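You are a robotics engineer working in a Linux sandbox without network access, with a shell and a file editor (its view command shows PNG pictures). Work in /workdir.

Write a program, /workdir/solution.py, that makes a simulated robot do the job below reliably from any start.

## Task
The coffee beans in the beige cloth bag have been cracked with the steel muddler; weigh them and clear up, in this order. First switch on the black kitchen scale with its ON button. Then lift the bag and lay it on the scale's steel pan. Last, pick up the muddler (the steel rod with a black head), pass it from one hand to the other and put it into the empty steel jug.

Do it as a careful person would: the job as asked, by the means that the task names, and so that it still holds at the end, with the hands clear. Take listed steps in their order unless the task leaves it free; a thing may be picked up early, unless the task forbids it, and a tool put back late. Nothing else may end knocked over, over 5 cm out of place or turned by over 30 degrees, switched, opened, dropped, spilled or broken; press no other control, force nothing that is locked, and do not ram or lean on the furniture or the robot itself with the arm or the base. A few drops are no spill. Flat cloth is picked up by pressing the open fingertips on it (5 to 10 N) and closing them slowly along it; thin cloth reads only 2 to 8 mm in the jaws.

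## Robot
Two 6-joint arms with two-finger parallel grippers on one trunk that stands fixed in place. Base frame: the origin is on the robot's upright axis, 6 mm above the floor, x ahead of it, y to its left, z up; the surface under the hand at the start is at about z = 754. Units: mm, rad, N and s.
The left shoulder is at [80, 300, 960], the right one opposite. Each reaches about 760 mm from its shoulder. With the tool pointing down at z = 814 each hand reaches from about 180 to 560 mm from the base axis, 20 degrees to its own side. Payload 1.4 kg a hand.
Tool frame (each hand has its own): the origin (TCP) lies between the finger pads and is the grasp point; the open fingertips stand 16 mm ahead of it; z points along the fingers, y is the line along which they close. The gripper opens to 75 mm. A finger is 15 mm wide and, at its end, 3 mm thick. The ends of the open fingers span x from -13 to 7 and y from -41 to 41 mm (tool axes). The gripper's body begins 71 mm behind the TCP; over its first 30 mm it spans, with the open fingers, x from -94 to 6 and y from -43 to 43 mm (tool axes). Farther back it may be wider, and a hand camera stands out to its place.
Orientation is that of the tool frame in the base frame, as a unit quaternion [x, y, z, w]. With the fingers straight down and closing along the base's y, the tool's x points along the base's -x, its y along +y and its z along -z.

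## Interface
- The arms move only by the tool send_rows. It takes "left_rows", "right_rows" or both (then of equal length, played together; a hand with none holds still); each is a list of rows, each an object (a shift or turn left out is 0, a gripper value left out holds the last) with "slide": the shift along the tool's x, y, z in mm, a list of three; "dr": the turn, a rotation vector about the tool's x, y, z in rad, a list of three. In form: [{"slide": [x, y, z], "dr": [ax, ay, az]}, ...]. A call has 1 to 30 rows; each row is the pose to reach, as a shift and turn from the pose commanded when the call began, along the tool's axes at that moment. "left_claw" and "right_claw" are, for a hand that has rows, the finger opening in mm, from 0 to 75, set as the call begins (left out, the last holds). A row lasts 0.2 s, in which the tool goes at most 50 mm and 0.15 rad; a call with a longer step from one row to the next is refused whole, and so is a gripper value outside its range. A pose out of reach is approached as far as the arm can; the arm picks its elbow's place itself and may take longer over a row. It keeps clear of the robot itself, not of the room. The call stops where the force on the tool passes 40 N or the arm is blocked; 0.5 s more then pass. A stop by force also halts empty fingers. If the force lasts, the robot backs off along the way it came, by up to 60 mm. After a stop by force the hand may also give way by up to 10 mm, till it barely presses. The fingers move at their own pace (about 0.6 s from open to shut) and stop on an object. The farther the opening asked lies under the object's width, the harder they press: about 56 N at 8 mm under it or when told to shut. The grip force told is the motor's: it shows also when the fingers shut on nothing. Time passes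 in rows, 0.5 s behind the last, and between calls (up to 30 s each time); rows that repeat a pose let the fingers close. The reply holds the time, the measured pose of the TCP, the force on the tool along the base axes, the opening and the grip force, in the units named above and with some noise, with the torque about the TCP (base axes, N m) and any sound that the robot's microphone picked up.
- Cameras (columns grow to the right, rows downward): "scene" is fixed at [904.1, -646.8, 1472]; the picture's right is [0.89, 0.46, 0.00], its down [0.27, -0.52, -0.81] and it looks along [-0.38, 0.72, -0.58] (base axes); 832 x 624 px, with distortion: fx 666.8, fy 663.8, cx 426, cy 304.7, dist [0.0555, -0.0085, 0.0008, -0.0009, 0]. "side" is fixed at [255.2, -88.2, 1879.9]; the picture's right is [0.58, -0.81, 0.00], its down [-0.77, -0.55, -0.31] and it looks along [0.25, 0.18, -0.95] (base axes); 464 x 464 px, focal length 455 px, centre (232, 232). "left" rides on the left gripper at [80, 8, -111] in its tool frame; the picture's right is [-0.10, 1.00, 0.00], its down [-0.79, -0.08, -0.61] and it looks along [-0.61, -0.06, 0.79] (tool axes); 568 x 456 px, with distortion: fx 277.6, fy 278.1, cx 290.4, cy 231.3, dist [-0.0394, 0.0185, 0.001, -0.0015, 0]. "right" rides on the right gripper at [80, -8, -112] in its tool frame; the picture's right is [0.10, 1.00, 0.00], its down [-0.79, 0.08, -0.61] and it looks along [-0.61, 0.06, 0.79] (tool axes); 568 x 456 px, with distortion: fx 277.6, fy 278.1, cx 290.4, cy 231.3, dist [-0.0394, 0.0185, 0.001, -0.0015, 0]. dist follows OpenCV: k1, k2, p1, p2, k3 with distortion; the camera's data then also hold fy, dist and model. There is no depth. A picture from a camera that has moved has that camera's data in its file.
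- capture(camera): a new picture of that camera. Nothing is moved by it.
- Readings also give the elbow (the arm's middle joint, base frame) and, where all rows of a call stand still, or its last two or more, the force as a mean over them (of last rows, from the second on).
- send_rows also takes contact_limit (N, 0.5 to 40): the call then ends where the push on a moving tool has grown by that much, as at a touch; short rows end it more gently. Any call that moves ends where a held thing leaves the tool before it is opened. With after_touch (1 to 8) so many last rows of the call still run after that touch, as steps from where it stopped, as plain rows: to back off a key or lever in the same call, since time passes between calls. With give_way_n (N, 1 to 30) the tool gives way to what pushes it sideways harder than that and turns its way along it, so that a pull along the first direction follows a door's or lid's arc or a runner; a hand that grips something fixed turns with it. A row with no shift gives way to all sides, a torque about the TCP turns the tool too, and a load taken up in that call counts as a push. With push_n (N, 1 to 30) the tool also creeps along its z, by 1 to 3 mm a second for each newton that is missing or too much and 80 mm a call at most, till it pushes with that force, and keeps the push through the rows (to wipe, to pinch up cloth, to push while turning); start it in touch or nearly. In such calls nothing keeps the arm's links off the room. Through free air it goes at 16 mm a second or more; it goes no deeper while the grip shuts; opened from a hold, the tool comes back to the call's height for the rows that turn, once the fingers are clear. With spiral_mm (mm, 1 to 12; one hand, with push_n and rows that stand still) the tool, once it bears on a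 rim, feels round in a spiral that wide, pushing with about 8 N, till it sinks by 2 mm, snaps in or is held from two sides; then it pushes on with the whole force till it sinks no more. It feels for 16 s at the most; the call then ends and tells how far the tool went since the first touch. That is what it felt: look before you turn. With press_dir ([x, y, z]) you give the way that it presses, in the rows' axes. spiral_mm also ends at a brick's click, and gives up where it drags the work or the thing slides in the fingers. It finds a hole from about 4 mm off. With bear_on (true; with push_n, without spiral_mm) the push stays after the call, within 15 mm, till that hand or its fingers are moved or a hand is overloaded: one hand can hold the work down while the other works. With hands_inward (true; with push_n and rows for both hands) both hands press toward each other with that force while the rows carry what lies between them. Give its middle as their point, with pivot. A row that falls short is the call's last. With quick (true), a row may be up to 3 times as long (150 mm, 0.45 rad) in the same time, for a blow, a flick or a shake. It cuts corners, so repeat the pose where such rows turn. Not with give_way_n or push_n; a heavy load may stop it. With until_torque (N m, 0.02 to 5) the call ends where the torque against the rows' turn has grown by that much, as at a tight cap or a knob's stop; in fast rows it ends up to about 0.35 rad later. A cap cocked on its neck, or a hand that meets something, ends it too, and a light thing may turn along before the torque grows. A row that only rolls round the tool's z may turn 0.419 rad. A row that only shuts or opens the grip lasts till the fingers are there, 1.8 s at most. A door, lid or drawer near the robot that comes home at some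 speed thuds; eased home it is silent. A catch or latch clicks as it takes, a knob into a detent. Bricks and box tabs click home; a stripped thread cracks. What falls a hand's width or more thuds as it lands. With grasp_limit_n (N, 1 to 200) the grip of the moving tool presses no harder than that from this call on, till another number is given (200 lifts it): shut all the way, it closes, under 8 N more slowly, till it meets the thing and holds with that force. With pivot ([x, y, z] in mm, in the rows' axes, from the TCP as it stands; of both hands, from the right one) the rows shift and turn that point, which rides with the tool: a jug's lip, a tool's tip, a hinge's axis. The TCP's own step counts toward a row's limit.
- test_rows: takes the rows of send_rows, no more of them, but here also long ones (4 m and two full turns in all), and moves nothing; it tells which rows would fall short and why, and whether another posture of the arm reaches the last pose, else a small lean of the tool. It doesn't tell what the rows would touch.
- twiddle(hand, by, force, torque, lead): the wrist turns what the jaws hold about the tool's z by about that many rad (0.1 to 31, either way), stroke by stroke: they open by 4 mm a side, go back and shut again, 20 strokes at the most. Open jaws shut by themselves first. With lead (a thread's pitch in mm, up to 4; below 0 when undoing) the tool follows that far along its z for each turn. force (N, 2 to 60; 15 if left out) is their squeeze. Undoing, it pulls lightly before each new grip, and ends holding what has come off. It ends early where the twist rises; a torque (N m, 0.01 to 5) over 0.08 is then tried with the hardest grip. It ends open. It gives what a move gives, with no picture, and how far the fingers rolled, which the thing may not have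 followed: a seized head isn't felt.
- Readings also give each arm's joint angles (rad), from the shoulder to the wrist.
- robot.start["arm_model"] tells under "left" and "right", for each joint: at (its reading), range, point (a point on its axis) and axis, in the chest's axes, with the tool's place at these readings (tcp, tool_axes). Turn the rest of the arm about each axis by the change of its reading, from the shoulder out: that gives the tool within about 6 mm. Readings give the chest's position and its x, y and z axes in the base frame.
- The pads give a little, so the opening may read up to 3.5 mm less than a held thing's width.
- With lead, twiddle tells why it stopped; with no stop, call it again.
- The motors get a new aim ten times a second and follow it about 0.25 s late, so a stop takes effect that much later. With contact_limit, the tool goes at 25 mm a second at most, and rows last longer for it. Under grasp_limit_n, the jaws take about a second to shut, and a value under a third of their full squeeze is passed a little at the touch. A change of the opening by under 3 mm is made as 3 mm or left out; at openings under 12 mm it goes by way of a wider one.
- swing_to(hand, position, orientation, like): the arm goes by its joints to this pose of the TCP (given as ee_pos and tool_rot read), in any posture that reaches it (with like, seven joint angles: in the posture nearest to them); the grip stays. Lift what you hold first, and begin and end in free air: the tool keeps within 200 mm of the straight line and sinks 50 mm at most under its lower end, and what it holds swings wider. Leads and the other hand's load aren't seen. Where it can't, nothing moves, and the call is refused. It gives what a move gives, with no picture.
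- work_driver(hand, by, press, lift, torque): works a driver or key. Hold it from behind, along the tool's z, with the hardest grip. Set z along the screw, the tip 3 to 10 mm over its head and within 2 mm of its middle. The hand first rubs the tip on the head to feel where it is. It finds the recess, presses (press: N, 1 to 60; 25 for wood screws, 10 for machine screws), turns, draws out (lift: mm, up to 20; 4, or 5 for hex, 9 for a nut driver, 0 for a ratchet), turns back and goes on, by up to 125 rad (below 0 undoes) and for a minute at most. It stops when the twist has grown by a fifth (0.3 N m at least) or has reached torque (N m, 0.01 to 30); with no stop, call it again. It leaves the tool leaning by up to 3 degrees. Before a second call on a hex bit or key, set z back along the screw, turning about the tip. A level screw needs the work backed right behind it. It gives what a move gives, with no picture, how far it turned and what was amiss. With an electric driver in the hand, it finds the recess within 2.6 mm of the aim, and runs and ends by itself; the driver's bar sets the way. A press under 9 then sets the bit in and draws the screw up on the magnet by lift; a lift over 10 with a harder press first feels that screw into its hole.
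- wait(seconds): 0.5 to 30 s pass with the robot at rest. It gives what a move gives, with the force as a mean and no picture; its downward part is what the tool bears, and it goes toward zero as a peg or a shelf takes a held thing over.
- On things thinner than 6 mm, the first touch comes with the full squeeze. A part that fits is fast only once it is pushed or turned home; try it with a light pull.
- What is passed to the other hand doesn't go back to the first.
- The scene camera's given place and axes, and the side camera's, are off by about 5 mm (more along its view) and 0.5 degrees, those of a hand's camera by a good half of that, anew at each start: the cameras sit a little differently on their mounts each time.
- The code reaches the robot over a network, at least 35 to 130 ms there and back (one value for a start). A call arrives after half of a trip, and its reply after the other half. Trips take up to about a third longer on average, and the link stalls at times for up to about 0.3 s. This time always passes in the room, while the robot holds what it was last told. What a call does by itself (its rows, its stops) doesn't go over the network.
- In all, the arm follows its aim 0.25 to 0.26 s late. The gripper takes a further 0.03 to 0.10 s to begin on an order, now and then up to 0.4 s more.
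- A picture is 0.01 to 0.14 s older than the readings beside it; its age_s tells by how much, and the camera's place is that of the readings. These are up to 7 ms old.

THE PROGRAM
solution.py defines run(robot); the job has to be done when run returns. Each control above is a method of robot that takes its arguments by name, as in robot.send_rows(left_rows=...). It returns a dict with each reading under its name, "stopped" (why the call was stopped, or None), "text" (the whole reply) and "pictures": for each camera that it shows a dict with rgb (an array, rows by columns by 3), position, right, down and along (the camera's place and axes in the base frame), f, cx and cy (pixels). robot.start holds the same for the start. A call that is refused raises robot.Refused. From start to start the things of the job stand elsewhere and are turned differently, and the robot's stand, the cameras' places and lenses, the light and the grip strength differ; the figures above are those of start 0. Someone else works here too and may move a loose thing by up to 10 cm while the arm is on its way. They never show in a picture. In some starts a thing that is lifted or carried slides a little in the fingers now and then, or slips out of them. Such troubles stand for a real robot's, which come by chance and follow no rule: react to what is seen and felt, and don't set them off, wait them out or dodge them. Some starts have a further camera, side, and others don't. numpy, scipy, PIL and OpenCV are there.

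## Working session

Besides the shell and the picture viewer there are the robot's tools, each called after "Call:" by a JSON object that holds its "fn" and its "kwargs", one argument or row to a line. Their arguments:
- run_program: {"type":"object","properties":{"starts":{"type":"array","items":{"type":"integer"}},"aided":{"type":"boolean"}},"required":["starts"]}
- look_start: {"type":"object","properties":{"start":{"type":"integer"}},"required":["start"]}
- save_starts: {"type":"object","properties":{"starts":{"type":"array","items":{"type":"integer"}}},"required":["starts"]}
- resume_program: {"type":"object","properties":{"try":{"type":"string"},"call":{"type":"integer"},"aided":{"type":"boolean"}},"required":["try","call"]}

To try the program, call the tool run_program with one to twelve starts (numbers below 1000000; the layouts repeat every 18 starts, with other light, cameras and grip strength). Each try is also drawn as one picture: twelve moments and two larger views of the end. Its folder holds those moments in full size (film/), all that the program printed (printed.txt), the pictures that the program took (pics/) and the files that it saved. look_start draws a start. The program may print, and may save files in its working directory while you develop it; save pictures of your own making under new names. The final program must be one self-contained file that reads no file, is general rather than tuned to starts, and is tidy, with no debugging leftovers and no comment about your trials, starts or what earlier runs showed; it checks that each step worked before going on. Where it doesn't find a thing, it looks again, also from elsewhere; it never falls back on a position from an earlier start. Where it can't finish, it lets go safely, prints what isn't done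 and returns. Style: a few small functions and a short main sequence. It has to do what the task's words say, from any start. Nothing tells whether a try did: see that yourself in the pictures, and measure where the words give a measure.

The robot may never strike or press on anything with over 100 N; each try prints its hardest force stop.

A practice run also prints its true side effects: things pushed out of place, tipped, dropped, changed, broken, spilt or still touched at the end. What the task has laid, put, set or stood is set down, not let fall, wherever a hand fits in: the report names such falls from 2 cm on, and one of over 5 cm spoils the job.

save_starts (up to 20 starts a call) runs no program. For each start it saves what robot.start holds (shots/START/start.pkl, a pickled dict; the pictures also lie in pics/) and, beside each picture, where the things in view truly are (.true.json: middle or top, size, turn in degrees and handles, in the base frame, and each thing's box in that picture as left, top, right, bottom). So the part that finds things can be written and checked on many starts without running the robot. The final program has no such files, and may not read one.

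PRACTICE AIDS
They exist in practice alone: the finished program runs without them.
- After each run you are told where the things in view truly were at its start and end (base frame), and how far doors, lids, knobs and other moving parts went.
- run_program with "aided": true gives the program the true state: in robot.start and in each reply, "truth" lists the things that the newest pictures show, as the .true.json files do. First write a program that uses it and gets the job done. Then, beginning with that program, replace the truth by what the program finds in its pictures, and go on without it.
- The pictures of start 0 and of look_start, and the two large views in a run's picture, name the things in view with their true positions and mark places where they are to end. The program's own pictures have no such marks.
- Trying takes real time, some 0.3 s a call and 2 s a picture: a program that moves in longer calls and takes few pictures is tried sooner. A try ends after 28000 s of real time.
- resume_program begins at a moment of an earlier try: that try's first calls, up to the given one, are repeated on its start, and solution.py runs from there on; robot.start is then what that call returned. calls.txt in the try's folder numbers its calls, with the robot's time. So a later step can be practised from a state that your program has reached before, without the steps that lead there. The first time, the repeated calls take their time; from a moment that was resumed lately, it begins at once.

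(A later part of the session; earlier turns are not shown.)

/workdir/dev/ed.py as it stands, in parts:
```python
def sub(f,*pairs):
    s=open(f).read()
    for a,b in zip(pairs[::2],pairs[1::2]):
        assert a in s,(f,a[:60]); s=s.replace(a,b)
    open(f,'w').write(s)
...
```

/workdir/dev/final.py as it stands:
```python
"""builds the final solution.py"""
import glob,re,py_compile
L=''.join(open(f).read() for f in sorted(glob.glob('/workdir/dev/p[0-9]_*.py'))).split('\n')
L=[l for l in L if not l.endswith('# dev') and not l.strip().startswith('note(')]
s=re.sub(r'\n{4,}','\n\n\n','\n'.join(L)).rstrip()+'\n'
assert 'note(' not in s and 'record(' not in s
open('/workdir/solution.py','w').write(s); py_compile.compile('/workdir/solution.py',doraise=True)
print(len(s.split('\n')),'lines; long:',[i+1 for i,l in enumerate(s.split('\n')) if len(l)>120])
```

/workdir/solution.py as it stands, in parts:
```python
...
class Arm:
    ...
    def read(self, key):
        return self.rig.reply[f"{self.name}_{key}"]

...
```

```bash
cd /workdir; sed -n 520,900p out/final_v3.py
```

```text
def crumpled_bag(hue):
    """A sketch of the bag that holds when its creases have changed: a pouch of this hue, and the pale tail."""
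    def cloth(image):
        return np.maximum(1 - length(cv2.blur(np.nan_to_num(image) @ HUES, (5, 5)) - hue) / 0.11, 0)

    return [(arc(48, 140, 215), 12, cloth, [-36], more(0.5)),
            (arc(52, 215, 290), 12, cloth, [-36], more(0.5)),
            ([(48, -35), (48, 45)], 12, cloth, [-36], more(0.5)),
            (arc(22, 150, 400), 15, cloth, [-85], more(0.5)),
            ([(8, 118), (-22, 130), (-62, 128)], 10, BLUE, [-32, 105], more(0.5))]


def pairs(line, offsets):
    """Points along a line, each with a point to its side."""
    line = np.array(line, float)
    way = np.r_[0, np.cumsum(length(np.diff(line, axis=0)))]
    stops = np.linspace(1, way[-1] - 1, int(np.clip(way[-1] / 9, 2, 10)))
    ahead, behind = (np.stack([np.interp(stops + step, way, axis) for axis in line.T], -1) for step in (1, -1))
    points, left = (ahead + behind) / 2, unit(ahead - behind)[:, ::-1] * [-1, 1]
    return np.vstack([np.stack([points, points + offset * left], 1) for offset in offsets])


def likeness(view, sketch, middle, span, step, headings):
    """How well (1 at best) a sketch fits, for each heading and each place of a level grid round a middle."""
    count, faults = 2 * int(span / step) + 1, 0
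    for line, height, mix, offsets, test in sketch:
        points = pairs(line, offsets)
        border = int(length(points).max() / step) + 2
        ticks = (np.arange(count + 2 * border) - border - count // 2) * step
        ground = np.stack(np.meshgrid(ticks, ticks, [0.0], indexing="ij"), -1)[:, :, 0] + middle
        tone = sample(view.tone(mix, 0.5), view.pixels(ground + [0, 0, height]))
        tone = cv2.GaussianBlur(tone, (0, 0), min(np.abs(offsets).min() / 4, 3) / step)
        scores = np.zeros((len(headings), count, count), np.float32)
        for score, heading in zip(scores, headings):
            for (i, j), (k, m) in np.round(points @ turn(Z, heading)[:2, :2].T / step).astype(int) + border:
                difference = tone[i:i + count, j:j + count] - tone[k:k + count, m:m + count]
                score += cv2.patchNaNs(test(difference)).clip(-1, 1)
        faults = faults + (1 - scores / len(points))**2 / len(sketch)
    return 1 - np.sqrt(faults), ground[border:-border, border:-border]


def pinpoint(view, sketch, pose):
    """The score and the middle of the well-fitting poses near a rough one."""
    headings = pose[3] + np.linspace(-15, 15, 11) / size(sketch)
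    scores, places = likeness(view, sketch, pose[:3], 12, 1.5, headings)
    weights = np.exp((scores - scores.max()) / 0.02)
    weights /= weights.sum()
    return scores.max(), np.r_[np.tensordot(weights.sum(0), places, 2), weights.sum((1, 2)) @ headings]


def size(sketch):
    return max(length(np.array(stroke[0])).max() for stroke in sketch)


def spot(view, sketch, middle, span):
    """The few poses (x, y, z, heading) round a middle at which a sketch fits best, with their scores."""
    headings = np.linspace(0, 2 * np.pi, int(size(sketch) / 2), endpoint=False)
    scores, places = likeness(view, sketch, middle, span, 2.1 + size(sketch) * span / 60000, headings)
    best = []
    for _ in range(4):
        k, i, j = np.unravel_index(scores.argmax(), scores.shape)
        best.append(pinpoint(view, sketch, np.r_[places[i, j], headings[k]]))
        scores[:, length(places - places[i, j]) < 30] = -1
    return sorted(best, key=lambda fit: -fit[0])


# ---------------------------------------------------------------- moving about

POSTS = {  # upright cylinders that cover a thing: x, y, radius, height
    "scale": [(0, 0, 92, 24), (-70, 0, 88, 24)],
    "jug": [(0, 0, 46, 112), (52, 0, 32, 108)],
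    "filled jug": [(0, 0, 85, 215)],
    "bag": [(0, 0, 130, -6), (0, 0, 75, 18), (-30, 120, 55, 5)],
    "muddler": [(x, 0, 24, 26) for x in (15, 60, 105, 150, 195)],
}
TRUNK = [(60, 300, 1020, 58), (60, -300, 1020, 58), (-30, 0, 2000, 45)]  # the shoulders and the mast: x, y, top, radius


def posts(name, pose):
    x, y, radius, height = np.transpose(POSTS[name])
    return np.c_[place(standing(*pose), np.c_[x, y, height]), radius]


def gaps(arm, joints, ignore=(), touching=slice(0)):
    """Room (mm) between the arm and the nearest thing known to be there; some of its balls may touch the work."""
    rig, other = arm.rig, arm.rig.other(arm)
    centres, radii = arm.balls(joints)
    x, y, z = np.moveaxis(centres, -1, 0)

    def off(cylinders):
        return [np.maximum(np.hypot(x - at_x, y - at_y) - radius, z - top) for at_x, at_y, top, radius in cylinders]

    things = [post for name, pose in rig.found.items() if name not in ignore for post in posts(name, pose)]
    room = np.min([z - rig.table, *off(things)], 0)
    room[..., touching] = np.inf
    bar = np.max([x - BAR_FRONT, z - BAR_HIGH, BAR_LOW - z, np.abs(y) - BAR_END], 0)
    room = np.minimum(room, np.min([bar, *off(TRUNK)], 0) - rig.margin)
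    if "arm" not in ignore:
        for centre, radius in zip(*other.balls(other.command)):
            room = np.minimum(room, length(centres - centre) - radius)
    return (room - radii).min(-1)


def headroom(arm, joints):
    """Height of the arm over the table, less an allowance for tall clutter away from the things that were found."""
    centres, radii = arm.balls(joints)
    away = np.full(centres.shape[:-1], np.inf)
    for x, y, _, radius in arm.rig.explored:
        away = np.minimum(away, np.hypot(centres[..., X] - x, centres[..., Y] - y) - radius)
    return (centres[..., Z] - radii - np.clip(1.2 * (away + radii - 100), 0, 120)).min(-1) - arm.rig.table


def elbow_room(arm, joints):
    """Room (mm) that postures leave to the other arm, where it is and on its way down."""
    other, (centres, radii), room = arm.rig.other(arm), arm.balls(joints), np.inf
    for centre, radius in zip(*other.balls(other.command)):
        offsets = centres - centre
        offsets[..., Z] -= offsets[..., Z].clip(-CRUISE, 0)
        room = np.fmin(room, length(offsets) - radius - radii)
    return room.min(-1)


def strain(joints):
    """Grows as a posture nears the limits of the joints."""
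    return (((2 * joints - JOINT_LOW - JOINT_HIGH) / (JOINT_HIGH - JOINT_LOW))**6).sum(-1)


def weigh_plans(arm, stages, cost, room=25, ignore=(), touching=slice(0)):
    """Joint angles for tool frames (stage by plan), and each plan's cost with its strain and lack of room."""
    joints = arm.solve(np.array(stages))
    possible = np.isfinite(joints).all((0, 2))
    free = gaps(arm, joints[:, possible], ignore, touching).min(0)
    extra = np.full(len(possible), np.inf)
    extra[possible] = np.where(free > 0, 3 * np.maximum(1 - free / room, 0)**2, np.inf)
    extra[possible] += 0.5 * strain(joints[:, possible]).max(0)
    return joints, cost + extra


def cheapest(joints, cost):
    if not np.isfinite(cost.min()):
        raise Trouble("out of reach")
    return joints[:, np.argmin(cost)]


def travel(arm, goal):
    """Go to joint angles by a short way that stays high and clear of things."""
    if np.allclose(arm.command, goal):
        return
    part, random, best = np.linspace(0, 1, 25)[:, None, None], np.random.default_rng(0), np.zeros((2, 1, 6))
    for spread in (0.5, 0.25, 0.1):
        detours = best + random.normal(size=(2, 150, 6)) * np.linspace(0, spread, 150)[:, None]
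        ways = arm.command + part * (goal - arm.command) + np.sin(np.pi * part) * detours[0]
        ways += np.sin(2 * np.pi * part) * detours[1] / 3
        free, height = gaps(arm, ways), headroom(arm, ways)
        tips = where(links(arm.side, ways)[-1])
        from_end = np.minimum(length(tips - tips[0]), length(tips - tips[-1]))
        tight = (np.minimum(35, free[[0, -1]].min() + 0.2 * from_end) - free).max(0)
        low = (np.minimum(CRUISE, height[[0, -1]].min() + 0.7 * from_end) - height).max(0)
        beyond = ((ways < JOINT_LOW - 0.1) | (ways > JOINT_HIGH + 0.1))[1:].any((0, 2))
        long = length(np.diff(tips, axis=0)).sum(0) / 8 + 10 * length(np.diff(ways, axis=0)).sum(0)
        choice = np.argmin(4 * tight + low + long + 1000 * beyond)
        best = detours[:, [choice]]
    arm.follow(*ways[3::3, choice], pace=0.6 if len(arm.load) else 1.0)


def park(arm):
    """Take an empty hand out of the way."""
    if not arm.carrying:
        travel(arm, PARK * [arm.side, 1, 1, 1, 1, 1])


def rise(arm, stages):
    """Go back up through those of the stages that the hand has passed."""
    nearest = length(where(links(arm.side, stages)[-1]) - where(arm.told())).argmin()
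    arm.follow(*stages[nearest::-1], pace=0.3)


def bearing(arm, point):
    return np.arctan2(point[Y] - 300 * arm.side, point[X] - 60)


def reach(arm, point):
    return np.hypot(point[Y] - 300 * arm.side, point[X] - 60)


def by_fingertips(frames):
    """Tool frames whose fingertips have their lowest edge where these frames have their origin."""
    return frames @ shift(0.5 + 6 * np.tanh(frames[..., Z, X] / 0.3), 0, -FINGERTIP[Z])


def outline(sketch, pose):
    """The points that have to be in view for a sketch to fit."""
    return place(standing(*pose), [(*point, height) for line, height, _, offsets, _ in sketch
                                   for point in pairs(line, offsets).reshape(-1, 2)[::3]])


def behind_bar(eyes, points):
    """For each eye, the share of the points that the crossbar hides from it."""
    rays = eyes[:, None] - points
    heights = np.linspace(BAR_LOW, BAR_HIGH, 4)[:, None, None]
    x, y, _ = np.moveaxis(points + rays * ((heights - points[:, Z]) / rays[..., Z])[..., None], -1, 0)
    return ((x < BAR_FRONT + 5) & (np.abs(y) < BAR_END + 5)).any(0).mean(1)


def viewpoints(arm, points, distance=280, side=(0, 0, 1)):
    """Postures from which the hand's camera has some points in view, clear of its fingers and load, with costs."""
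    aside, dip, roll, far, off_centre = grid(
        np.linspace(-0.9, 0.9, 5), np.linspace(0.4, 2, 9), np.linspace(-1.5, 1.5, 7),
        [0.7, 0.85, 1, 1.2, 1.4, 1.7, 2.1, 2.7], [-0.4, 0, 0.4])
    sight = where(arm.mount) + (distance * far)[:, None] * unit(where(shift(-0.25, off_centre, 0.97)))
    target = points.mean(0)
    tools = shift(*target) @ pointing(bearing(arm, target) + aside, dip, roll) @ shift(*-sight.T)
    eyes = tools @ arm.mount
    right, down, depth = place(np.linalg.inv(eyes), points).T
    outside = np.maximum(np.abs(down / depth + 0.46) - 0.3, np.abs(right / depth) - 0.9).clip(0).max(0)
    facing = unit(where(eyes) - target) @ side
    cost = (0.3 * aside**2 + 0.1 * roll**2 + 3 * (1 / facing.clip(0.01) - 1) + 2 * np.abs(far - 1)
            + 12 * outside + 12 * behind_bar(where(eyes), points) + (reach(arm, where(tools).T) - 500).clip(0) / 40
            + np.where(off_centre, 0.3, 10 * bool(arm.carrying)))
    joints, cost = weigh_plans(arm, [tools], cost, room=40)
    if arm.rig.other(arm).carrying:
        cost += (80 - elbow_room(arm, joints[0])).clip(0) / 5
    if arm.stale:
        cost += (3 - 2 * length(joints - np.array(arm.stale)[:, None]).min(0)).clip(0)
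    return joints, np.where(headroom(arm, joints[0]) > 160, cost, np.inf)


# ---------------------------------------------------------------- finding the things

SURE = {"scale": 0.6, "muddler": 0.72, "jug": 0.6, "bag": 0.52}  # least likeness at which a thing counts as seen


def sightings(rig, name, arms):
    """Scored guesses at a thing's pose: first from the fixed cameras, then from one hand's picture after another."""
    sketch = STEEL_HALF if name == "muddler" else rig.sketches[name]  # the crossbar may hide the muddler's head
    for arm in rig.arms.values():
        park(arm)
    yield [fit for camera in rig.fixed for fit in spot(rig.look(camera), sketch, [500, 0, rig.level(name)], 850)]
    for out, swing in zip(*grid([280, 560], [0.3, -0.7, 1.3])):
        for arm in arms:
            target = np.array([60 + out * np.cos(swing), (300 + out * np.sin(swing)) * arm.side, rig.level(name)])
            view = look_at(arm, target[None], 460)
            yield spot(view, sketch, target, 450)[:1]


def hints(rig, name, arms):
    """Where to look closely for a thing: twice where it was last, then at the best few guesses from each picture."""
    if name in rig.found:
        yield from [rig.found[name]] * 2
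    for fits in sightings(rig, name, arms):
        tried = []
        for score, pose in sorted(fits, key=lambda fit: -fit[0]):
            if score > SURE[name] - 0.1 and len(tried) < 3 and all(length(pose[:2] - old) > 70 for old in tried):
                tried.append(pose[:2])
                yield pose


def best_eye(arms, points):
    """The arm whose camera gets the best view of some points; None if none gets a fair one."""
    costs = {arm: viewpoints(arm, points)[1].min() for arm in arms}
    return min(costs, key=costs.get) if min(costs.values()) < 12 else None


def look_at(arm, points, *how):
    park(arm.rig.other(arm))
    travel(arm, cheapest(*viewpoints(arm, points, *how))[0])
    return arm.rig.look(arm.name)


def measure(rig, view, name, hint):
    """The score and the exact pose of a thing that a close picture shows near a hint."""
    sketch = rig.sketches[name]
    score, pose = spot(view, sketch, [*hint[:2], rig.level(name)], max(200, size(sketch) + 60))[0]
    if name == "muddler" and behind_bar(where(view.frame())[None], place(standing(*pose), [(15, 0, 14)])):
        shaft_score, pose = spot(view, SKETCHES["shaft"], pose[:3], 25)[0]
        score = (score + shaft_score) / 2
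    if name == "scale" and score > SURE[name] - 0.15:
        return (1, rig.found["scale"]) if fit_scale(rig, view, pose) else (0, pose)
    return score, pose


def locate(rig, name, arm=None):
    """Find a thing, and measure it with the camera of this hand or else of the better placed one.

    A middling likeness counts only where a look from another side agrees with it."""
    arms = [arm] if arm else rig.arms.values()
    for pose in hints(rig, name, arms):
        for look in range(4):
            hint, points = pose, outline(rig.sketches[name], pose)
            arm = best_eye(arms, points)
            if not arm or reach(arm, hint) > 950:
                break
            view = look_at(arm, points)
            score, pose = measure(rig, view, name, hint)
            arm.stale.append(arm.command)
            if score < SURE[name]:
                break
            if length((pose - hint)[:2]) < (40 if score > SURE[name] + 0.12 else 12 if look else 0):
                rig.found[name], rig.explored = pose, np.vstack([rig.explored, posts(name, pose)])
                rig.doubted.discard(name)
                for arm in rig.arms.values():
                    arm.stale.clear()
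                return view
    raise Trouble(f"the {name} is not to be seen")


def sight_rod(arm, view):
    """Correct the hold on the muddler by how far it has pivoted between the fingers, and return that angle.

    The mirror-like rod shows as a strip with edges at its sides, streaks along it and no edges across it."""
    pivots, grip = np.radians(np.arange(-22, 22.1, 0.5)), where(np.linalg.inv(arm.held))[X]
    free = np.arange(grip + 30, MUDDLER_LENGTH - 15, 3) if grip < MUDDLER_LENGTH / 2 else np.arange(15, grip - 30, 3)
    axes = place(arm.tool() @ turn(Y, pivots) @ arm.held, where(shift(free)))[:, :, None]
    sideways = unit(np.cross(axes[:, -1:] - axes[:, :1], axes - where(view.frame())))
    image = cv2.GaussianBlur(view.image, (0, 0), 0.7)
    strips = np.array([sample(image, pixels) for pixels in view.pixels(axes + np.arange(-21, 22)[:, None] * sideways)])
    across, along = (step / (length(step) + 0.15)[..., None] for step in map(
        np.nan_to_num, (strips[:, :, 2:] - strips[:, :, :-2], np.diff(strips[:, :, 1:-1], axis=1))))
    offsets = np.arange(-7, 8)
    off_axis = np.abs(np.arange(-20, 21)[:, None] - offsets)
    edges = length(across).mean(1) @ np.exp(-(off_axis - 11.7)**2 / 2) / 4.9
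    streaks = (length(across.mean(1)) - 1.5 * length(along).mean(1)) @ (off_axis < 14) / 27
    scores = (edges + streaks - offsets**2 / 1000).max(1)
    pivot = pivots[scores.argmax()] if scores.max() > 0.2 else 0
    arm.hold("muddler", arm.tool() @ turn(Y, pivot) @ arm.held)
    return pivot


def check_in_place(rig, name):
    """Raise the alarm where a camera shows that a thing has been moved; once at most for each camera."""
    for camera in [*rig.fixed, *rig.arms]:
        view = rig.look(camera)
        score, pose = spot(view, rig.sketches[name], rig.found[name][:3], 130)[0]
        clearly = score > max(SURE[name], pinpoint(view, rig.sketches[name], rig.found[name])[0] + 0.05) + 0.05
        if clearly and 20 < length((pose - rig.found[name])[:2]) < 130 and (camera, name) not in rig.alarms:
            rig.alarms.add((camera, name))
            rig.doubted.add(name)
            raise Trouble(f"the {name} seems to have been moved")


def come_down(arm, name, stages, force):
    """Go down on a thing through the stages, from the first, and bear on it with a force."""
    try:
        check_in_place(arm.rig, name)
        for before, goal in zip(stages, stages[1:-1]):
            arm.follow(arm.command + goal - before, pace=0.3)
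            arm.settle(goal)
        check_in_place(arm.rig, name)
        arm.follow(arm.command + arm.leaning(stages[-1], force) - stages[-2], pace=0.2)
    except Trouble:
        rise(arm, stages)
        raise


def approach(arm, name, plans):
    """Bring the hand to the first stage of the best plan for a thing. Returns all its stages."""
    if name in arm.rig.doubted:
        locate(arm.rig, name, arm)
    stages = cheapest(*plans(arm, standing(*arm.rig.found[name])))
    travel(arm, stages[0])
    return stages


# ---------------------------------------------------------------- the scale

def get_bearings(rig):
    locate(rig, "scale")
    for arm in rig.arms.values():
        calibrate(arm)
        park(arm)
    for camera in rig.fixed:
        fit_scale(rig, rig.look(camera))
    for name in ("jug", "muddler", "bag"):
        locate(rig, name)


def calibrate(arm):
    """Learn how an arm's readings are off, by looking at the scale from four very different postures."""
    good, points = 0, posts("scale", arm.rig.found["scale"])[:, :3]
    for _ in range(9):
```

```bash
cd /workdir; sed -n 900,1300p out/final_v3.py
```

```text
    for _ in range(9):
        good += fit_scale(arm.rig, look_at(arm, points, 330))
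        arm.stale.append(arm.command)
        if good == 4:
            arm.stale.clear()
            return
    raise Trouble(f"the {arm.name} camera does not make out the scale")


def display_lit(rig, view):
    points = place(standing(*rig.found["scale"]), np.stack(grid(range(-116, -100), range(-20, 21), [18]), -1))
    if behind_bar(where(view.frame())[None], points) > 0.1:
        view = look_at(best_eye(rig.arms.values(), points - [20, 0, 0]) or view.arm, points - [20, 0, 0])
    field, digits = np.percentile(sample(view.tone(GREY, 0.5), view.pixels([points])), [50, 97])
    if np.isnan(field):
        raise Trouble("the display is out of sight")
    return digits - field > 0.2


def button_plans(arm, scale):
    button = where(scale @ shift(*ON_BUTTON) @ shift(z=PAN_HEIGHT))
    aside, dip, roll = grid(np.linspace(-0.9, 0.9, 7), np.linspace(0.9, 2.3, 15), np.linspace(-1.5, 1.5, 7))
    tools = by_fingertips(shift(*button) @ pointing(bearing(arm, button) + aside, dip, roll))
    cost = 3 * (dip - 1.45)**2 + 0.2 * aside**2 + 0.1 * roll**2
    return weigh_plans(arm, [shift(z=up) @ tools for up in (110, 30, 4, 0)], cost, ignore=["scale"], touching=TIPS)


def switch_on(rig):
    """Press ON, a little harder each time, till the display is lit."""
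    arm = min(rig.arms.values(), key=lambda arm: button_plans(arm, standing(*rig.found["scale"]))[1].min())
    arm.grip(0)
    while not display_lit(rig, locate(rig, "scale", arm)):
        if not rig.presses:
            raise Trouble("the display stays dark")
        stages = approach(arm, "scale", button_plans)
        come_down(arm, "scale", stages, rig.presses[0])
        del rig.presses[0]
        rise(arm, stages)


# ---------------------------------------------------------------- the bag

BAG_PINCH, BAG_MIDDLE = np.array([-6, 14, 18]), np.array([-2, 34, 0])
BAG_SEAT = np.array([-6, 42, 0])  # goes on the pan's middle, so that the tail does not droop onto the table


def pinch_plans(arm, bag):
    middle = where(bag @ shift(*BAG_PINCH))
    short, aside, dip = grid(np.arange(0, 60, 3), np.linspace(-0.6, 0.6, 9), np.radians(np.arange(26, 95, 2)))
    ahead = shift(*middle) @ turn(Z, bearing(arm, middle))
    stages = [by_fingertips(ahead @ shift(-short - back, 0, up) @ pointing(aside, dip))
              for up, back in ((150, 40), (90, 15), (45, 0), (10, 0), (-5, 0))]
    cost = (short / 25)**2 + aside**2 + 4 * (dip - 1.1)**2
    return weigh_plans(arm, stages, cost, room=15, touching=FINGERS)


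def off_bar(bag):
    """Room between the crossbar and a bag that has this frame."""
    return (place(bag, LOADS["bag"][:, :3])[..., X] - LOADS["bag"][:, 3]).min(-1) - BAR_FRONT


def laying_plans(arm, scale):
    """Ways to lay the bag so that little of it hangs over the pan's edge, and least over the display."""
    ahead, spin, tilt = grid([0, 8, 16], np.radians(np.arange(0, 360, 5)), np.radians(np.arange(0, 45, 3)))
    bags = shift(ahead) @ scale @ shift(z=PAN_HEIGHT + 1) @ turn(Z, spin) @ shift(*-BAG_SEAT)
    tools = bags @ np.linalg.inv(arm.held) @ shift(*FINGERTIP) @ turn(Y, tilt) @ shift(*-FINGERTIP)
    parts = place(np.linalg.inv(scale) @ bags, LOADS["bag"][:, :3])[..., :2]
    overhang = length((np.abs(parts) - 50).clip(0)) + 2.5 * (-parts[..., X] - 58).clip(0)
    cost = (tilt / 0.35)**2 + (ahead / 12)**2 + ((overhang / 90)**2).sum(1) + (3 - off_bar(bags) / 8).clip(0)**2
    stages = [shift(z=up) @ tools for up in (130, 75, 35, 0)]
    cost = weigh_plans(arm, stages[:-1], cost, room=12, ignore=["scale"])[1]
    return weigh_plans(arm, stages, cost, ignore=["scale"], touching=LOAD)


def beyond_fingertips(arm, inward=0):
    """The log colour that the hand's camera sees where a pinched cloth hangs, or so far in between the fingers."""
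    view, (y, ahead) = arm.rig.look(arm.name), np.meshgrid(np.arange(-20, 21), np.arange(3, 12))
    patch = FINGERTIP + np.stack([ahead - inward, y, ahead], -1)
    return np.nanmedian(sample(view.image, view.pixels(patch, arm.mount)), (0, 1))


def pinch_bag(arm):
    rig, bag = arm.rig, arm.rig.found["bag"]
    arm.grip(75)
    stages = approach(arm, "bag", pinch_plans)
    come_down(arm, "bag", stages, 9)
    rig.sketches["bag"] = crumpled_bag(rig.cloth)
    arm.grip(0)
    bag[Z] = place(arm.tool(), [FINGERTIP])[0, Z] - BAG_PINCH[Z]
    arm.hold("bag", standing(*bag))
    rig.origin = place(arm.tool(), arm.load[:, :3]).mean(0)
    rise(arm, stages)
    if arm.read("finger_gap") < 0.5 and length(beyond_fingertips(arm) @ HUES - rig.cloth) > 0.28:
        arm.follow(*stages, pace=0.3)
        arm.release()
        arm.grip(75)
        rise(arm, stages)
        raise Trouble("the bag did not come up")


def watch_scale(arm):
    """Have this hand's camera look at the scale from the side, so that the hanging bag does not hide it."""
    scale = arm.rig.found["scale"]
    side = unit([150, 500 * arm.side, scale[Z]] - scale[:3])
    look_at(arm, outline(SKETCHES["scale"], scale), 380, unit(side + [0, 0, 1]))


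def lay_bag(arm):
    """Lay the bag on the pan, and knead it off a fingertip where it has caught on one."""
    approach(arm, "scale", laying_plans)
    watch_scale(arm.rig.other(arm))
    stages = approach(arm, "scale", laying_plans)
    held = beyond_fingertips(arm)
    come_down(arm, "scale", stages, 4)
    arm.release()
    arm.rig.layings += 1
    for again in range(3):
        if again:
            arm.follow(stages[-1], arm.leaning(stages[-1], 8), pace=0.25)
        arm.grip(40)
        arm.grip(72)
        rise(arm, stages[1:])
        change = beyond_fingertips(arm, 30 if arm.tool()[Z, Z] < -0.85 else 0) - held
        if length(change @ HUES) > 0.06 or abs(change.mean()) > 0.25:
            break
    rise(arm, stages)


def bag_on_pan(rig):
    view = locate(rig, "bag", rig.bag_arm)
    if rig.cloth is None:
        rig.cloth = cloth_hue(view, rig.found["bag"])
    bag = standing(*rig.found["bag"])
    off_middle = length(where(bag @ shift(*BAG_MIDDLE))[:2] - rig.found["scale"][:2])
    return off_middle < min(30 + 4 * rig.layings, 45) and off_bar(bag) > 0


def weigh_bag(rig):
    arm = rig.bag_arm = rig.bag_arm or min(rig.arms.values(), key=lambda arm: reach(arm, rig.found["bag"]))
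    if not arm.carrying:
        if bag_on_pan(rig):
            return
        pinch_bag(arm)
    lay_bag(arm)
    if not bag_on_pan(rig):
        raise Trouble("the bag lies off the middle of the pan")


# ---------------------------------------------------------------- the muddler

def rod_grips(places):
    """Grips from above on the lying muddler: how far from its head, at what dip, and the tool's frame in its own."""
    along, flip, dip = grid(places, [0, np.pi], np.radians(np.arange(40, 121, 5)))
    return along, dip, by_fingertips(shift(along, 0, 1) @ pointing(flip, dip))


def weigh_grips(arm, tools, cost):
    return weigh_plans(arm, [shift(z=up) @ tools for up in (120, 40, 5, 0)], cost, room=15, ignore=["muddler", "arm"],
                       touching=TIPS)


def picking_plans(arm, muddler):
    """Grips near one end that leave the other free, for the other hand or, once it has been passed, for the jug."""
    passed = arm is arm.rig.taker
    along, dip, grips = rod_grips([150, 170] if passed else np.arange(35, 81, 5))
    if passed:
        jug, holds = standing(*arm.rig.found["jug"]), np.linalg.inv(grips) @ shift(z=12.5)
        cost = np.array([jug_plans(arm, jug, held)[1].min() for held in holds])
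    else:
        x, _, z = np.moveaxis(place(grips, BODY[:, :3]), -1, 0)
        free = (np.hypot(np.maximum(175 - x, 0), z - 12) - BODY[:, 3]).min(1)
        cost = ((along - 72) / 25)**2 + (np.maximum(60 - free, 0) / 20)**2
    return weigh_grips(arm, muddler @ grips, cost + 2 * (dip - 1.35)**2)


def drawing_plans(arm, muddler, way):
    """Grips that are good both where the muddler lies and so far on along its length."""
    along, dip, grips = rod_grips(np.arange(45, 166, 10))
    cost = weigh_grips(arm, muddler @ shift(way) @ grips, ((along - 105) / 50)**2 + 2 * (dip - 1.45)**2)[1]
    return weigh_grips(arm, muddler @ grips, cost)


def lifting_plans(arm):
    """Ways up that, where need be, first draw the load out from under the crossbar."""
    way, far = grid(np.radians(np.arange(0, 360, 30)), np.array([0, 25, 50, 75, 100]))
    stages = np.array([shift(far * np.cos(way), far * np.sin(way), up) @ arm.tool() for up in (3, 35, 75, 120)])
    return arm.solve(stages, slack=0.1), weigh_plans(arm, stages[1:], far / 100, room=20)[1]


def end_grip(slant):
    """The tool's frame in the muddler's, gripping the free end at a slant to the rod."""
    return shift(172) @ turn(Y, -np.pi / 2 - slant) @ shift(z=-3)


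def jug_plans(arm, jug, held=None):
    """Ways into the jug for the muddler as it is held or, when planning ahead, as it would be."""
    held, ignore = (arm.held, []) if held is None else (held, ["arm"])
    circle = np.radians(np.arange(0, 360, 20))
    way, lean, spin = grid(circle, np.radians([8, 14, 20]), circle)
    tools = [jug @ turn(Z, way) @ shift(out * np.tan(lean), 0, up) @ turn(Y, -np.pi / 2 - lean) @ turn(X, spin)
             @ np.linalg.inv(held) for up, out in ((165, 0), (135, 0), (95, 0), (20, 48), (8, 55))]
    return weigh_plans(arm, tools, ((lean - 0.26) / 0.15)**2, ignore=ignore, touching=LOAD)


def grips_rod(arm):
    return 15 < arm.read("finger_gap") < 30


def grasp_muddler(arm, plans):
    arm.grip(65)
    stages = approach(arm, "muddler", plans)
    come_down(arm, "muddler", stages, 1)
    arm.grip(0)
    if not grips_rod(arm):
        arm.grip(65)
        rise(arm, stages)
        raise Trouble("the muddler is not between the fingers")
    arm.hold("muddler", standing(*arm.rig.found["muddler"]) @ shift(z=12.5))
    arm.rig.origin = place(arm.tool(), arm.load[:, :3]).mean(0)


def draw_muddler(arm, way):
    """Carry the muddler a little way along its length, just clear of the table, and let go of it there."""
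    grasp_muddler(arm, lambda arm, muddler: drawing_plans(arm, muddler, way))
    moves = shift(way * np.array([0, 1, 1, 1, 1]), 0, [3, 3, 0, 40, 120])
    stages = arm.solve(arm.tool() @ arm.held @ moves @ np.linalg.inv(arm.held), slack=0.1)
    arm.follow(*stages[:2], arm.leaning(stages[2], 2), pace=0.2)
    arm.release()
    arm.grip(65)
    arm.follow(*stages[3:], pace=0.3)


def pick_muddler(rig):
    """Pick it up with the hand that is worse placed for the jug, unless it has been passed over already."""
    locate(rig, "muddler")
    arm = rig.taker or min(rig.arms.values(),
                           key=lambda arm: reach(arm, rig.found["muddler"]) - reach(arm, rig.found["jug"]))
    locate(rig, "jug", rig.taker or rig.other(arm))
    while not arm.carrying:
        locate(rig, "muddler", arm)
        muddler = standing(*rig.found["muddler"])
        costs = {way: picking_plans(arm, muddler @ shift(way))[1].min() + abs(way) / 35 for way in (0, -70, 70)}
        way = min(costs, key=costs.get)
        if way:
            draw_muddler(arm, way)
        else:
            grasp_muddler(arm, picking_plans)
    arm.follow(*cheapest(*lifting_plans(arm)), pace=0.3)
    return arm


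def plan_meeting(giver, taker, backs):
    """The giver's posture for the hand-over, and the taker's grip in the muddler's frame."""
    rig, jug = giver.rig, standing(*giver.rig.found["jug"])
    slant = min(np.radians([15, 30, 45, 60]),
                key=lambda slant: jug_plans(taker, jug, np.linalg.inv(end_grip(slant)))[1].min() + slant)
    x, y, up, heading, dip, roll = grid([300, 370, 440, 510], [-140, -70, 0, 70, 140], [130, 180, 230],
                                        np.linspace(-0.4, 1.8, 7) * taker.side, np.linspace(-0.2, 1.3, 6),
                                        np.linspace(-1.5, 1.5, 7))
    offers = shift(x, y, rig.table + up) @ pointing(heading, dip, roll)
    rods = offers @ giver.held
    cost = 2 * (1 - rods[:, Z, X]) + up / 150 + (length((where(offers) - rig.explored.mean(0)[:3])[:, :2]) / 200)**2
    (offering,), cost = weigh_plans(giver, [offers], cost, room=40, ignore=["arm"])
    index, spin = grid(np.argsort(cost)[:1500], np.radians([-130, -110, -90, -70, -50, 50, 70, 90, 110, 130]))
    grips = turn(X, spin) @ end_grip(slant)
    taking, cost = weigh_plans(taker, [rods[index] @ grips @ back for back in backs],
                               cost[index] + 3 * np.cos(spin)**2, room=35, ignore=["arm"])
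    best = np.argsort(cost)[:1500]
    (given, radii), (taken, others) = giver.balls(offering[index[best]], 60), taker.balls(taking[-1, best], 60)
    apart = length(given[:, :, None] - taken[:, None]) - radii[:, None] - others
    apart = np.delete(apart, LOAD, 1).min((1, 2))
    cost = np.nan_to_num(cost[best] + (np.maximum(20 - apart, 0) / 10)**2, nan=np.inf, posinf=np.inf)
    if not np.isfinite(cost.min()):
        raise Trouble("the hands cannot meet")
    choice = best[np.argmin(cost)]
    return offering[index[choice]], grips[choice]


def hand_over(giver):
    rig, taker, backs = giver.rig, giver.rig.other(giver), shift(z=[-90, -45, 0])
    offering, grip = plan_meeting(giver, taker, backs)
    park(taker)
    travel(giver, offering)
    giver.settle(offering, within=4)
    taker.grip(62)
    travel(taker, taker.solve(giver.frames(offering)[-1] @ giver.held @ grip @ backs[0], slack=0.1))
    pivot = sight_rod(giver, rig.look(taker.name))
    stages = taker.solve(giver.tool() @ giver.held @ grip @ backs, slack=0.1)
    if abs(pivot) > 0.12 or np.isnan(stages).any():
        raise Trouble("the muddler has turned in the fingers")
    taker.settle(stages[0])
    taker.follow(*stages[1:], pace=0.3)
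    taker.settle(stages[-1])
    taker.grip(0)
    if not grips_rod(taker):
        taker.grip(62)
        rise(taker, stages)
        set_down(giver)
        raise Trouble("the other hand missed the muddler")
    taker.hold("muddler", giver.tool() @ giver.held)
    rig.taker = taker
    giver.release()
    giver.grip(60)
    back_off(giver, 60)
    park(giver)


def back_off(arm, distance):
    """Draw the open hand back along its fingers, as far of the way as the arm can."""
    way = arm.solve(arm.tool() @ shift(z=-np.linspace(0, distance, 9)[1:]), slack=0.1)
    way = way[np.isfinite(way).all(1)]
    arm.follow(arm.command, *way)


def watch_rod(arm):
    """Have the other hand's camera look from the side at how the muddler hangs over the jug. Returns that view."""
    other, tool = arm.rig.other(arm), arm.tool()
    if not grips_rod(arm):
        raise Trouble(f"the {arm.release()} is no longer in the hand")
    across = tool[:3, Y] * np.sign(tool[:3, Y] @ ([400, 300 * other.side, 1000] - where(tool)))
    points = np.vstack([place(tool, arm.load[:-1, :3]), outline(SKETCHES["jug"], arm.rig.found["jug"])[::8]])
    view = look_at(other, points, 320, unit(across + [0, 0, 0.6]))
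    sight_rod(arm, view)
    return view


def stands_in_jug(before, after, jug):
    """Whether two pictures from one place differ by about a rod's width just over the jug's rim."""
    sideways = unit(np.cross(where(before.frame()) - jug, [0, 0, 1]))
    points = [[jug + aside * sideways + [0, 0, up] for aside in range(-60, 60)] for up in range(120, 146)]
    old, new = (sample(cv2.GaussianBlur(view.image, (0, 0), 1), view.pixels(points)) for view in (before, after))
    return np.median((length(new - old) > 0.2).sum(1)) > 8


def put_away(rig):
    arm = next((arm for arm in rig.arms.values() if arm.carrying), None) or pick_muddler(rig)
    if not rig.taker:
        hand_over(arm)
    arm = rig.taker
    approach(arm, "jug", jug_plans)
    empty = watch_rod(arm)
    stages = approach(arm, "jug", jug_plans)
    come_down(arm, "jug", stages, 3)
    if where(arm.tool() @ arm.held)[Z] - rig.table > 60:
        rise(arm, stages)
        locate(rig, "jug", arm)
        raise Trouble("the muddler did not go into the jug")
    arm.follow(arm.joints(), pace=0.3)
    arm.release()
    arm.grip(65)
    rig.found["filled jug"] = rig.found["jug"]
    back_off(arm, 80)
    park(arm)
    if not stands_in_jug(empty, rig.look(empty.name), rig.found["jug"][:3]):
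        raise Trouble("the muddler is not to be seen in the jug")


# ---------------------------------------------------------------- the job

def set_down(arm):
    """Lay what the hand carries on free ground among the things, near where it was and as flat as the hand can."""
    rig, things = arm.rig, np.array(list(arm.rig.found.values()))
    thing, part, aside, dip, roll = grid(range(len(things)), np.linspace(0, 0.8, 5), np.linspace(-1.2, 1.2, 9),
                                         np.linspace(0.1, 1.9, 16), np.linspace(-2, 2, 13))
    away = part * (things[thing, :2] - rig.origin[:2]).T
    tools = shift(*away) @ pointing(bearing(arm, rig.origin) + aside, dip, roll) @ shift(*-arm.load[:, :3].mean(0))
    droop = -place(tools, arm.load[:, :3])[..., Z].min(1)
    stages = [shift(*rig.origin) @ shift(z=droop + up) @ tools for up in (120, 40, 8)]
    cost = droop / 10 + length(away.T) / (5 if arm.carrying == "bag" else 200)
    stages = cheapest(*weigh_plans(arm, stages, cost, room=8))
    park(rig.other(arm))
    travel(arm, stages[0])
    arm.follow(*stages[1:], arm.leaning(stages[-1], 2), pace=0.2)
    arm.release()
    arm.grip(60)
    rise(arm, stages)


def attempt(step, subject, tries):
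    for _ in range(tries):
        try:
            step(subject)
            return True
        except Trouble as trouble:
            print(f"{step.__name__}: {trouble}")
    return False


def run(robot):
    rig = Rig(robot)
    steps = [(get_bearings, "find the things"), (switch_on, "switch the scale on"),
             (weigh_bag, "lay the bag on the pan"), (put_away, "pass the muddler over and put it into the jug")]
    while steps and attempt(steps[0][0], rig, 10):
        del steps[0]
    for arm in rig.arms.values():
        if arm.carrying:
            attempt(set_down, arm, 2)
        attempt(park, arm, 2)
    print("Not done: " + "; ".join(text for _, text in steps) if steps else "Done.")
```

```bash
cd /workdir/dev; cat ed.py; cat m5.py; cp p7_steps.py old/p7_steps_v4.py; python3 - <<'E'
import re
s=open('p7_steps.py').read()
v3=open('../out/final_v3.py').read()
def get(t,name):
    m=re.search(r'^def %s\(.*?(?=^\n\n)'%name,t,re.S|re.M); return m.group(0)
print(get(s,'laying_plans')); print(get(s,'overhang'))
s=s.replace(get(s,'overhang')+'\n\n','')
s=s.replace(get(s,'laying_plans'),get(v3,'laying_plans'))
s=re.sub(r'BAG_SEATS = .*',"BAG_SEAT = np.array([-6, 42, 0])  # goes on the pan's middle, so that the tail does not droop onto the table",s)
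open('p7_steps.py','w').write(s)
E
python3 final.py; diff ../solution.py ../out/final_v3.py && echo same
```

```text
def sub(f,*pairs):
    s=open(f).read()
    for a,b in zip(pairs[::2],pairs[1::2]):
        assert a in s,(f,a[:60]); s=s.replace(a,b)
    open(f,'w').write(s)
def fun(f,name,text):
    """replace a top-level function"""
    import re
    s=open(f).read(); m=re.search(r'^def %s\(.*?(?=\n\n\n|\n?\Z)'%name,s,re.S|re.M); assert m,name
    open(f,'w').write(s[:m.start()]+text.strip('\n')+s[m.end():] if text else s[:m.start()]+s[m.end()+3:])
"""m5.py RUNGLOB: for final builds: bag on the pan (hand camera), the display late in the try, the jug at the end"""
from off import *
import json
ims=[]
for run in [r for a in sys.argv[1:] for r in sorted(glob.glob('/workdir/runs/'+a))]:
    s=int(run.split('start')[1]); P=true_poses(shot(s%18)[1]); F=standing(*P['scale'])
    V=[]
    for f in sorted(glob.glob(run+'/pics/*.png')):
        p=json.load(open(f[:-3]+'json')); p['rgb']=cv2.imread(f)[...,::-1]; v=PV(p,camera_frame(p)); v.name=f.split('_')[-1][:-4]; V.append(v)
    Q=place(F,[(-108+a,b,18) for a in(-12,12) for b in(-25,25)])
    def q(v):
        u=v.pixels(Q); h,w=v.image.shape[:2]
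        if v.name in SIDES: h=215
        front=(place(np.linalg.inv(v.frame()),Q)[:,2]>50).all()
        return (front and (u>22).all() and (u<[w-22,h-22]).all() and not behind_bar(where(v.frame())[None],Q)[0])*cv2.contourArea(np.float32(u[[0,1,3,2]]))
    n=34 if any(v.name=='side' for v in V) else 29
    sc=next(v for v in V if v.name=='scene'); last=cv2.imread(sorted(glob.glob(run+'/film/*.png'))[-1])[...,::-1]
    end=PV(dict(sc.picture,rgb=cv2.resize(last,sc.image.shape[1::-1])),sc.f)
    D=[max(V[-n+9:],key=q) if max(map(q,V[-n+9:])) else max(V[-n:],key=q),end]
    row=[plan(d,F@shift(-35,0,20),130,100,1.3) for d in D]
    v=V[-1]; u=v.pixels([P['jug'][:3]+[0,0,110]])[0]
    row.append(cv2.getRectSubPix(np.ascontiguousarray(v.picture['rgb']),(200,row[0].shape[0]),tuple(u)))
    ims.append(label(np.hstack(row),str(s)))
save(tile(ims,3))
def laying_plans(arm, scale):
    ahead, seat, spin, tilt = grid([0, 8, 16], [0, 1], np.radians(range(0, 360, 5)), np.radians(range(0, 45, 3)))
    bags = shift(ahead) @ scale @ shift(z=PAN_HEIGHT + 1) @ turn(Z, spin) @ shift(*-BAG_SEATS[seat].T)
    tools = bags @ np.linalg.inv(arm.held) @ shift(*FINGERTIP) @ turn(Y, tilt) @ shift(*-FINGERTIP)
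    cost = (tilt / 0.35)**2 + ((ahead + 9 * seat) / 12)**2 + (3 - off_bar(bags) / 8).clip(0)**2
    cost += overhang(arm, np.linalg.inv(scale) @ bags)
    stages = [shift(z=up) @ tools for up in (130, 75, 35, 0)]
    cost = weigh_plans(arm, stages[:-1], cost, room=12, ignore=["scale"])[1]
    return weigh_plans(arm, stages, cost, ignore=["scale"], touching=LOAD)

def overhang(arm, bags):
    """Cost of what a bag with these frames on the pan leaves over its edge, and over the display most of all.

    The tail's end must not droop onto the table; a pinch along the bag has drawn it in a little."""
    parts = place(bags, LOADS["bag"][:, :3])[..., :2]
    beyond = length((np.abs(parts) - 50).clip(0)) + 2.5 * (-parts[..., X] - 58).clip(0)
    end_x, end_y = (parts[:, -1] - 25 * arm.held[Y, Y]**4 * bags[:, :2, Y]).T
    return ((beyond / 90)**2).sum(1) + ((np.maximum(end_x, np.abs(end_y)) - 86).clip(0) / 9)**2

1299 lines; long: []
same
```

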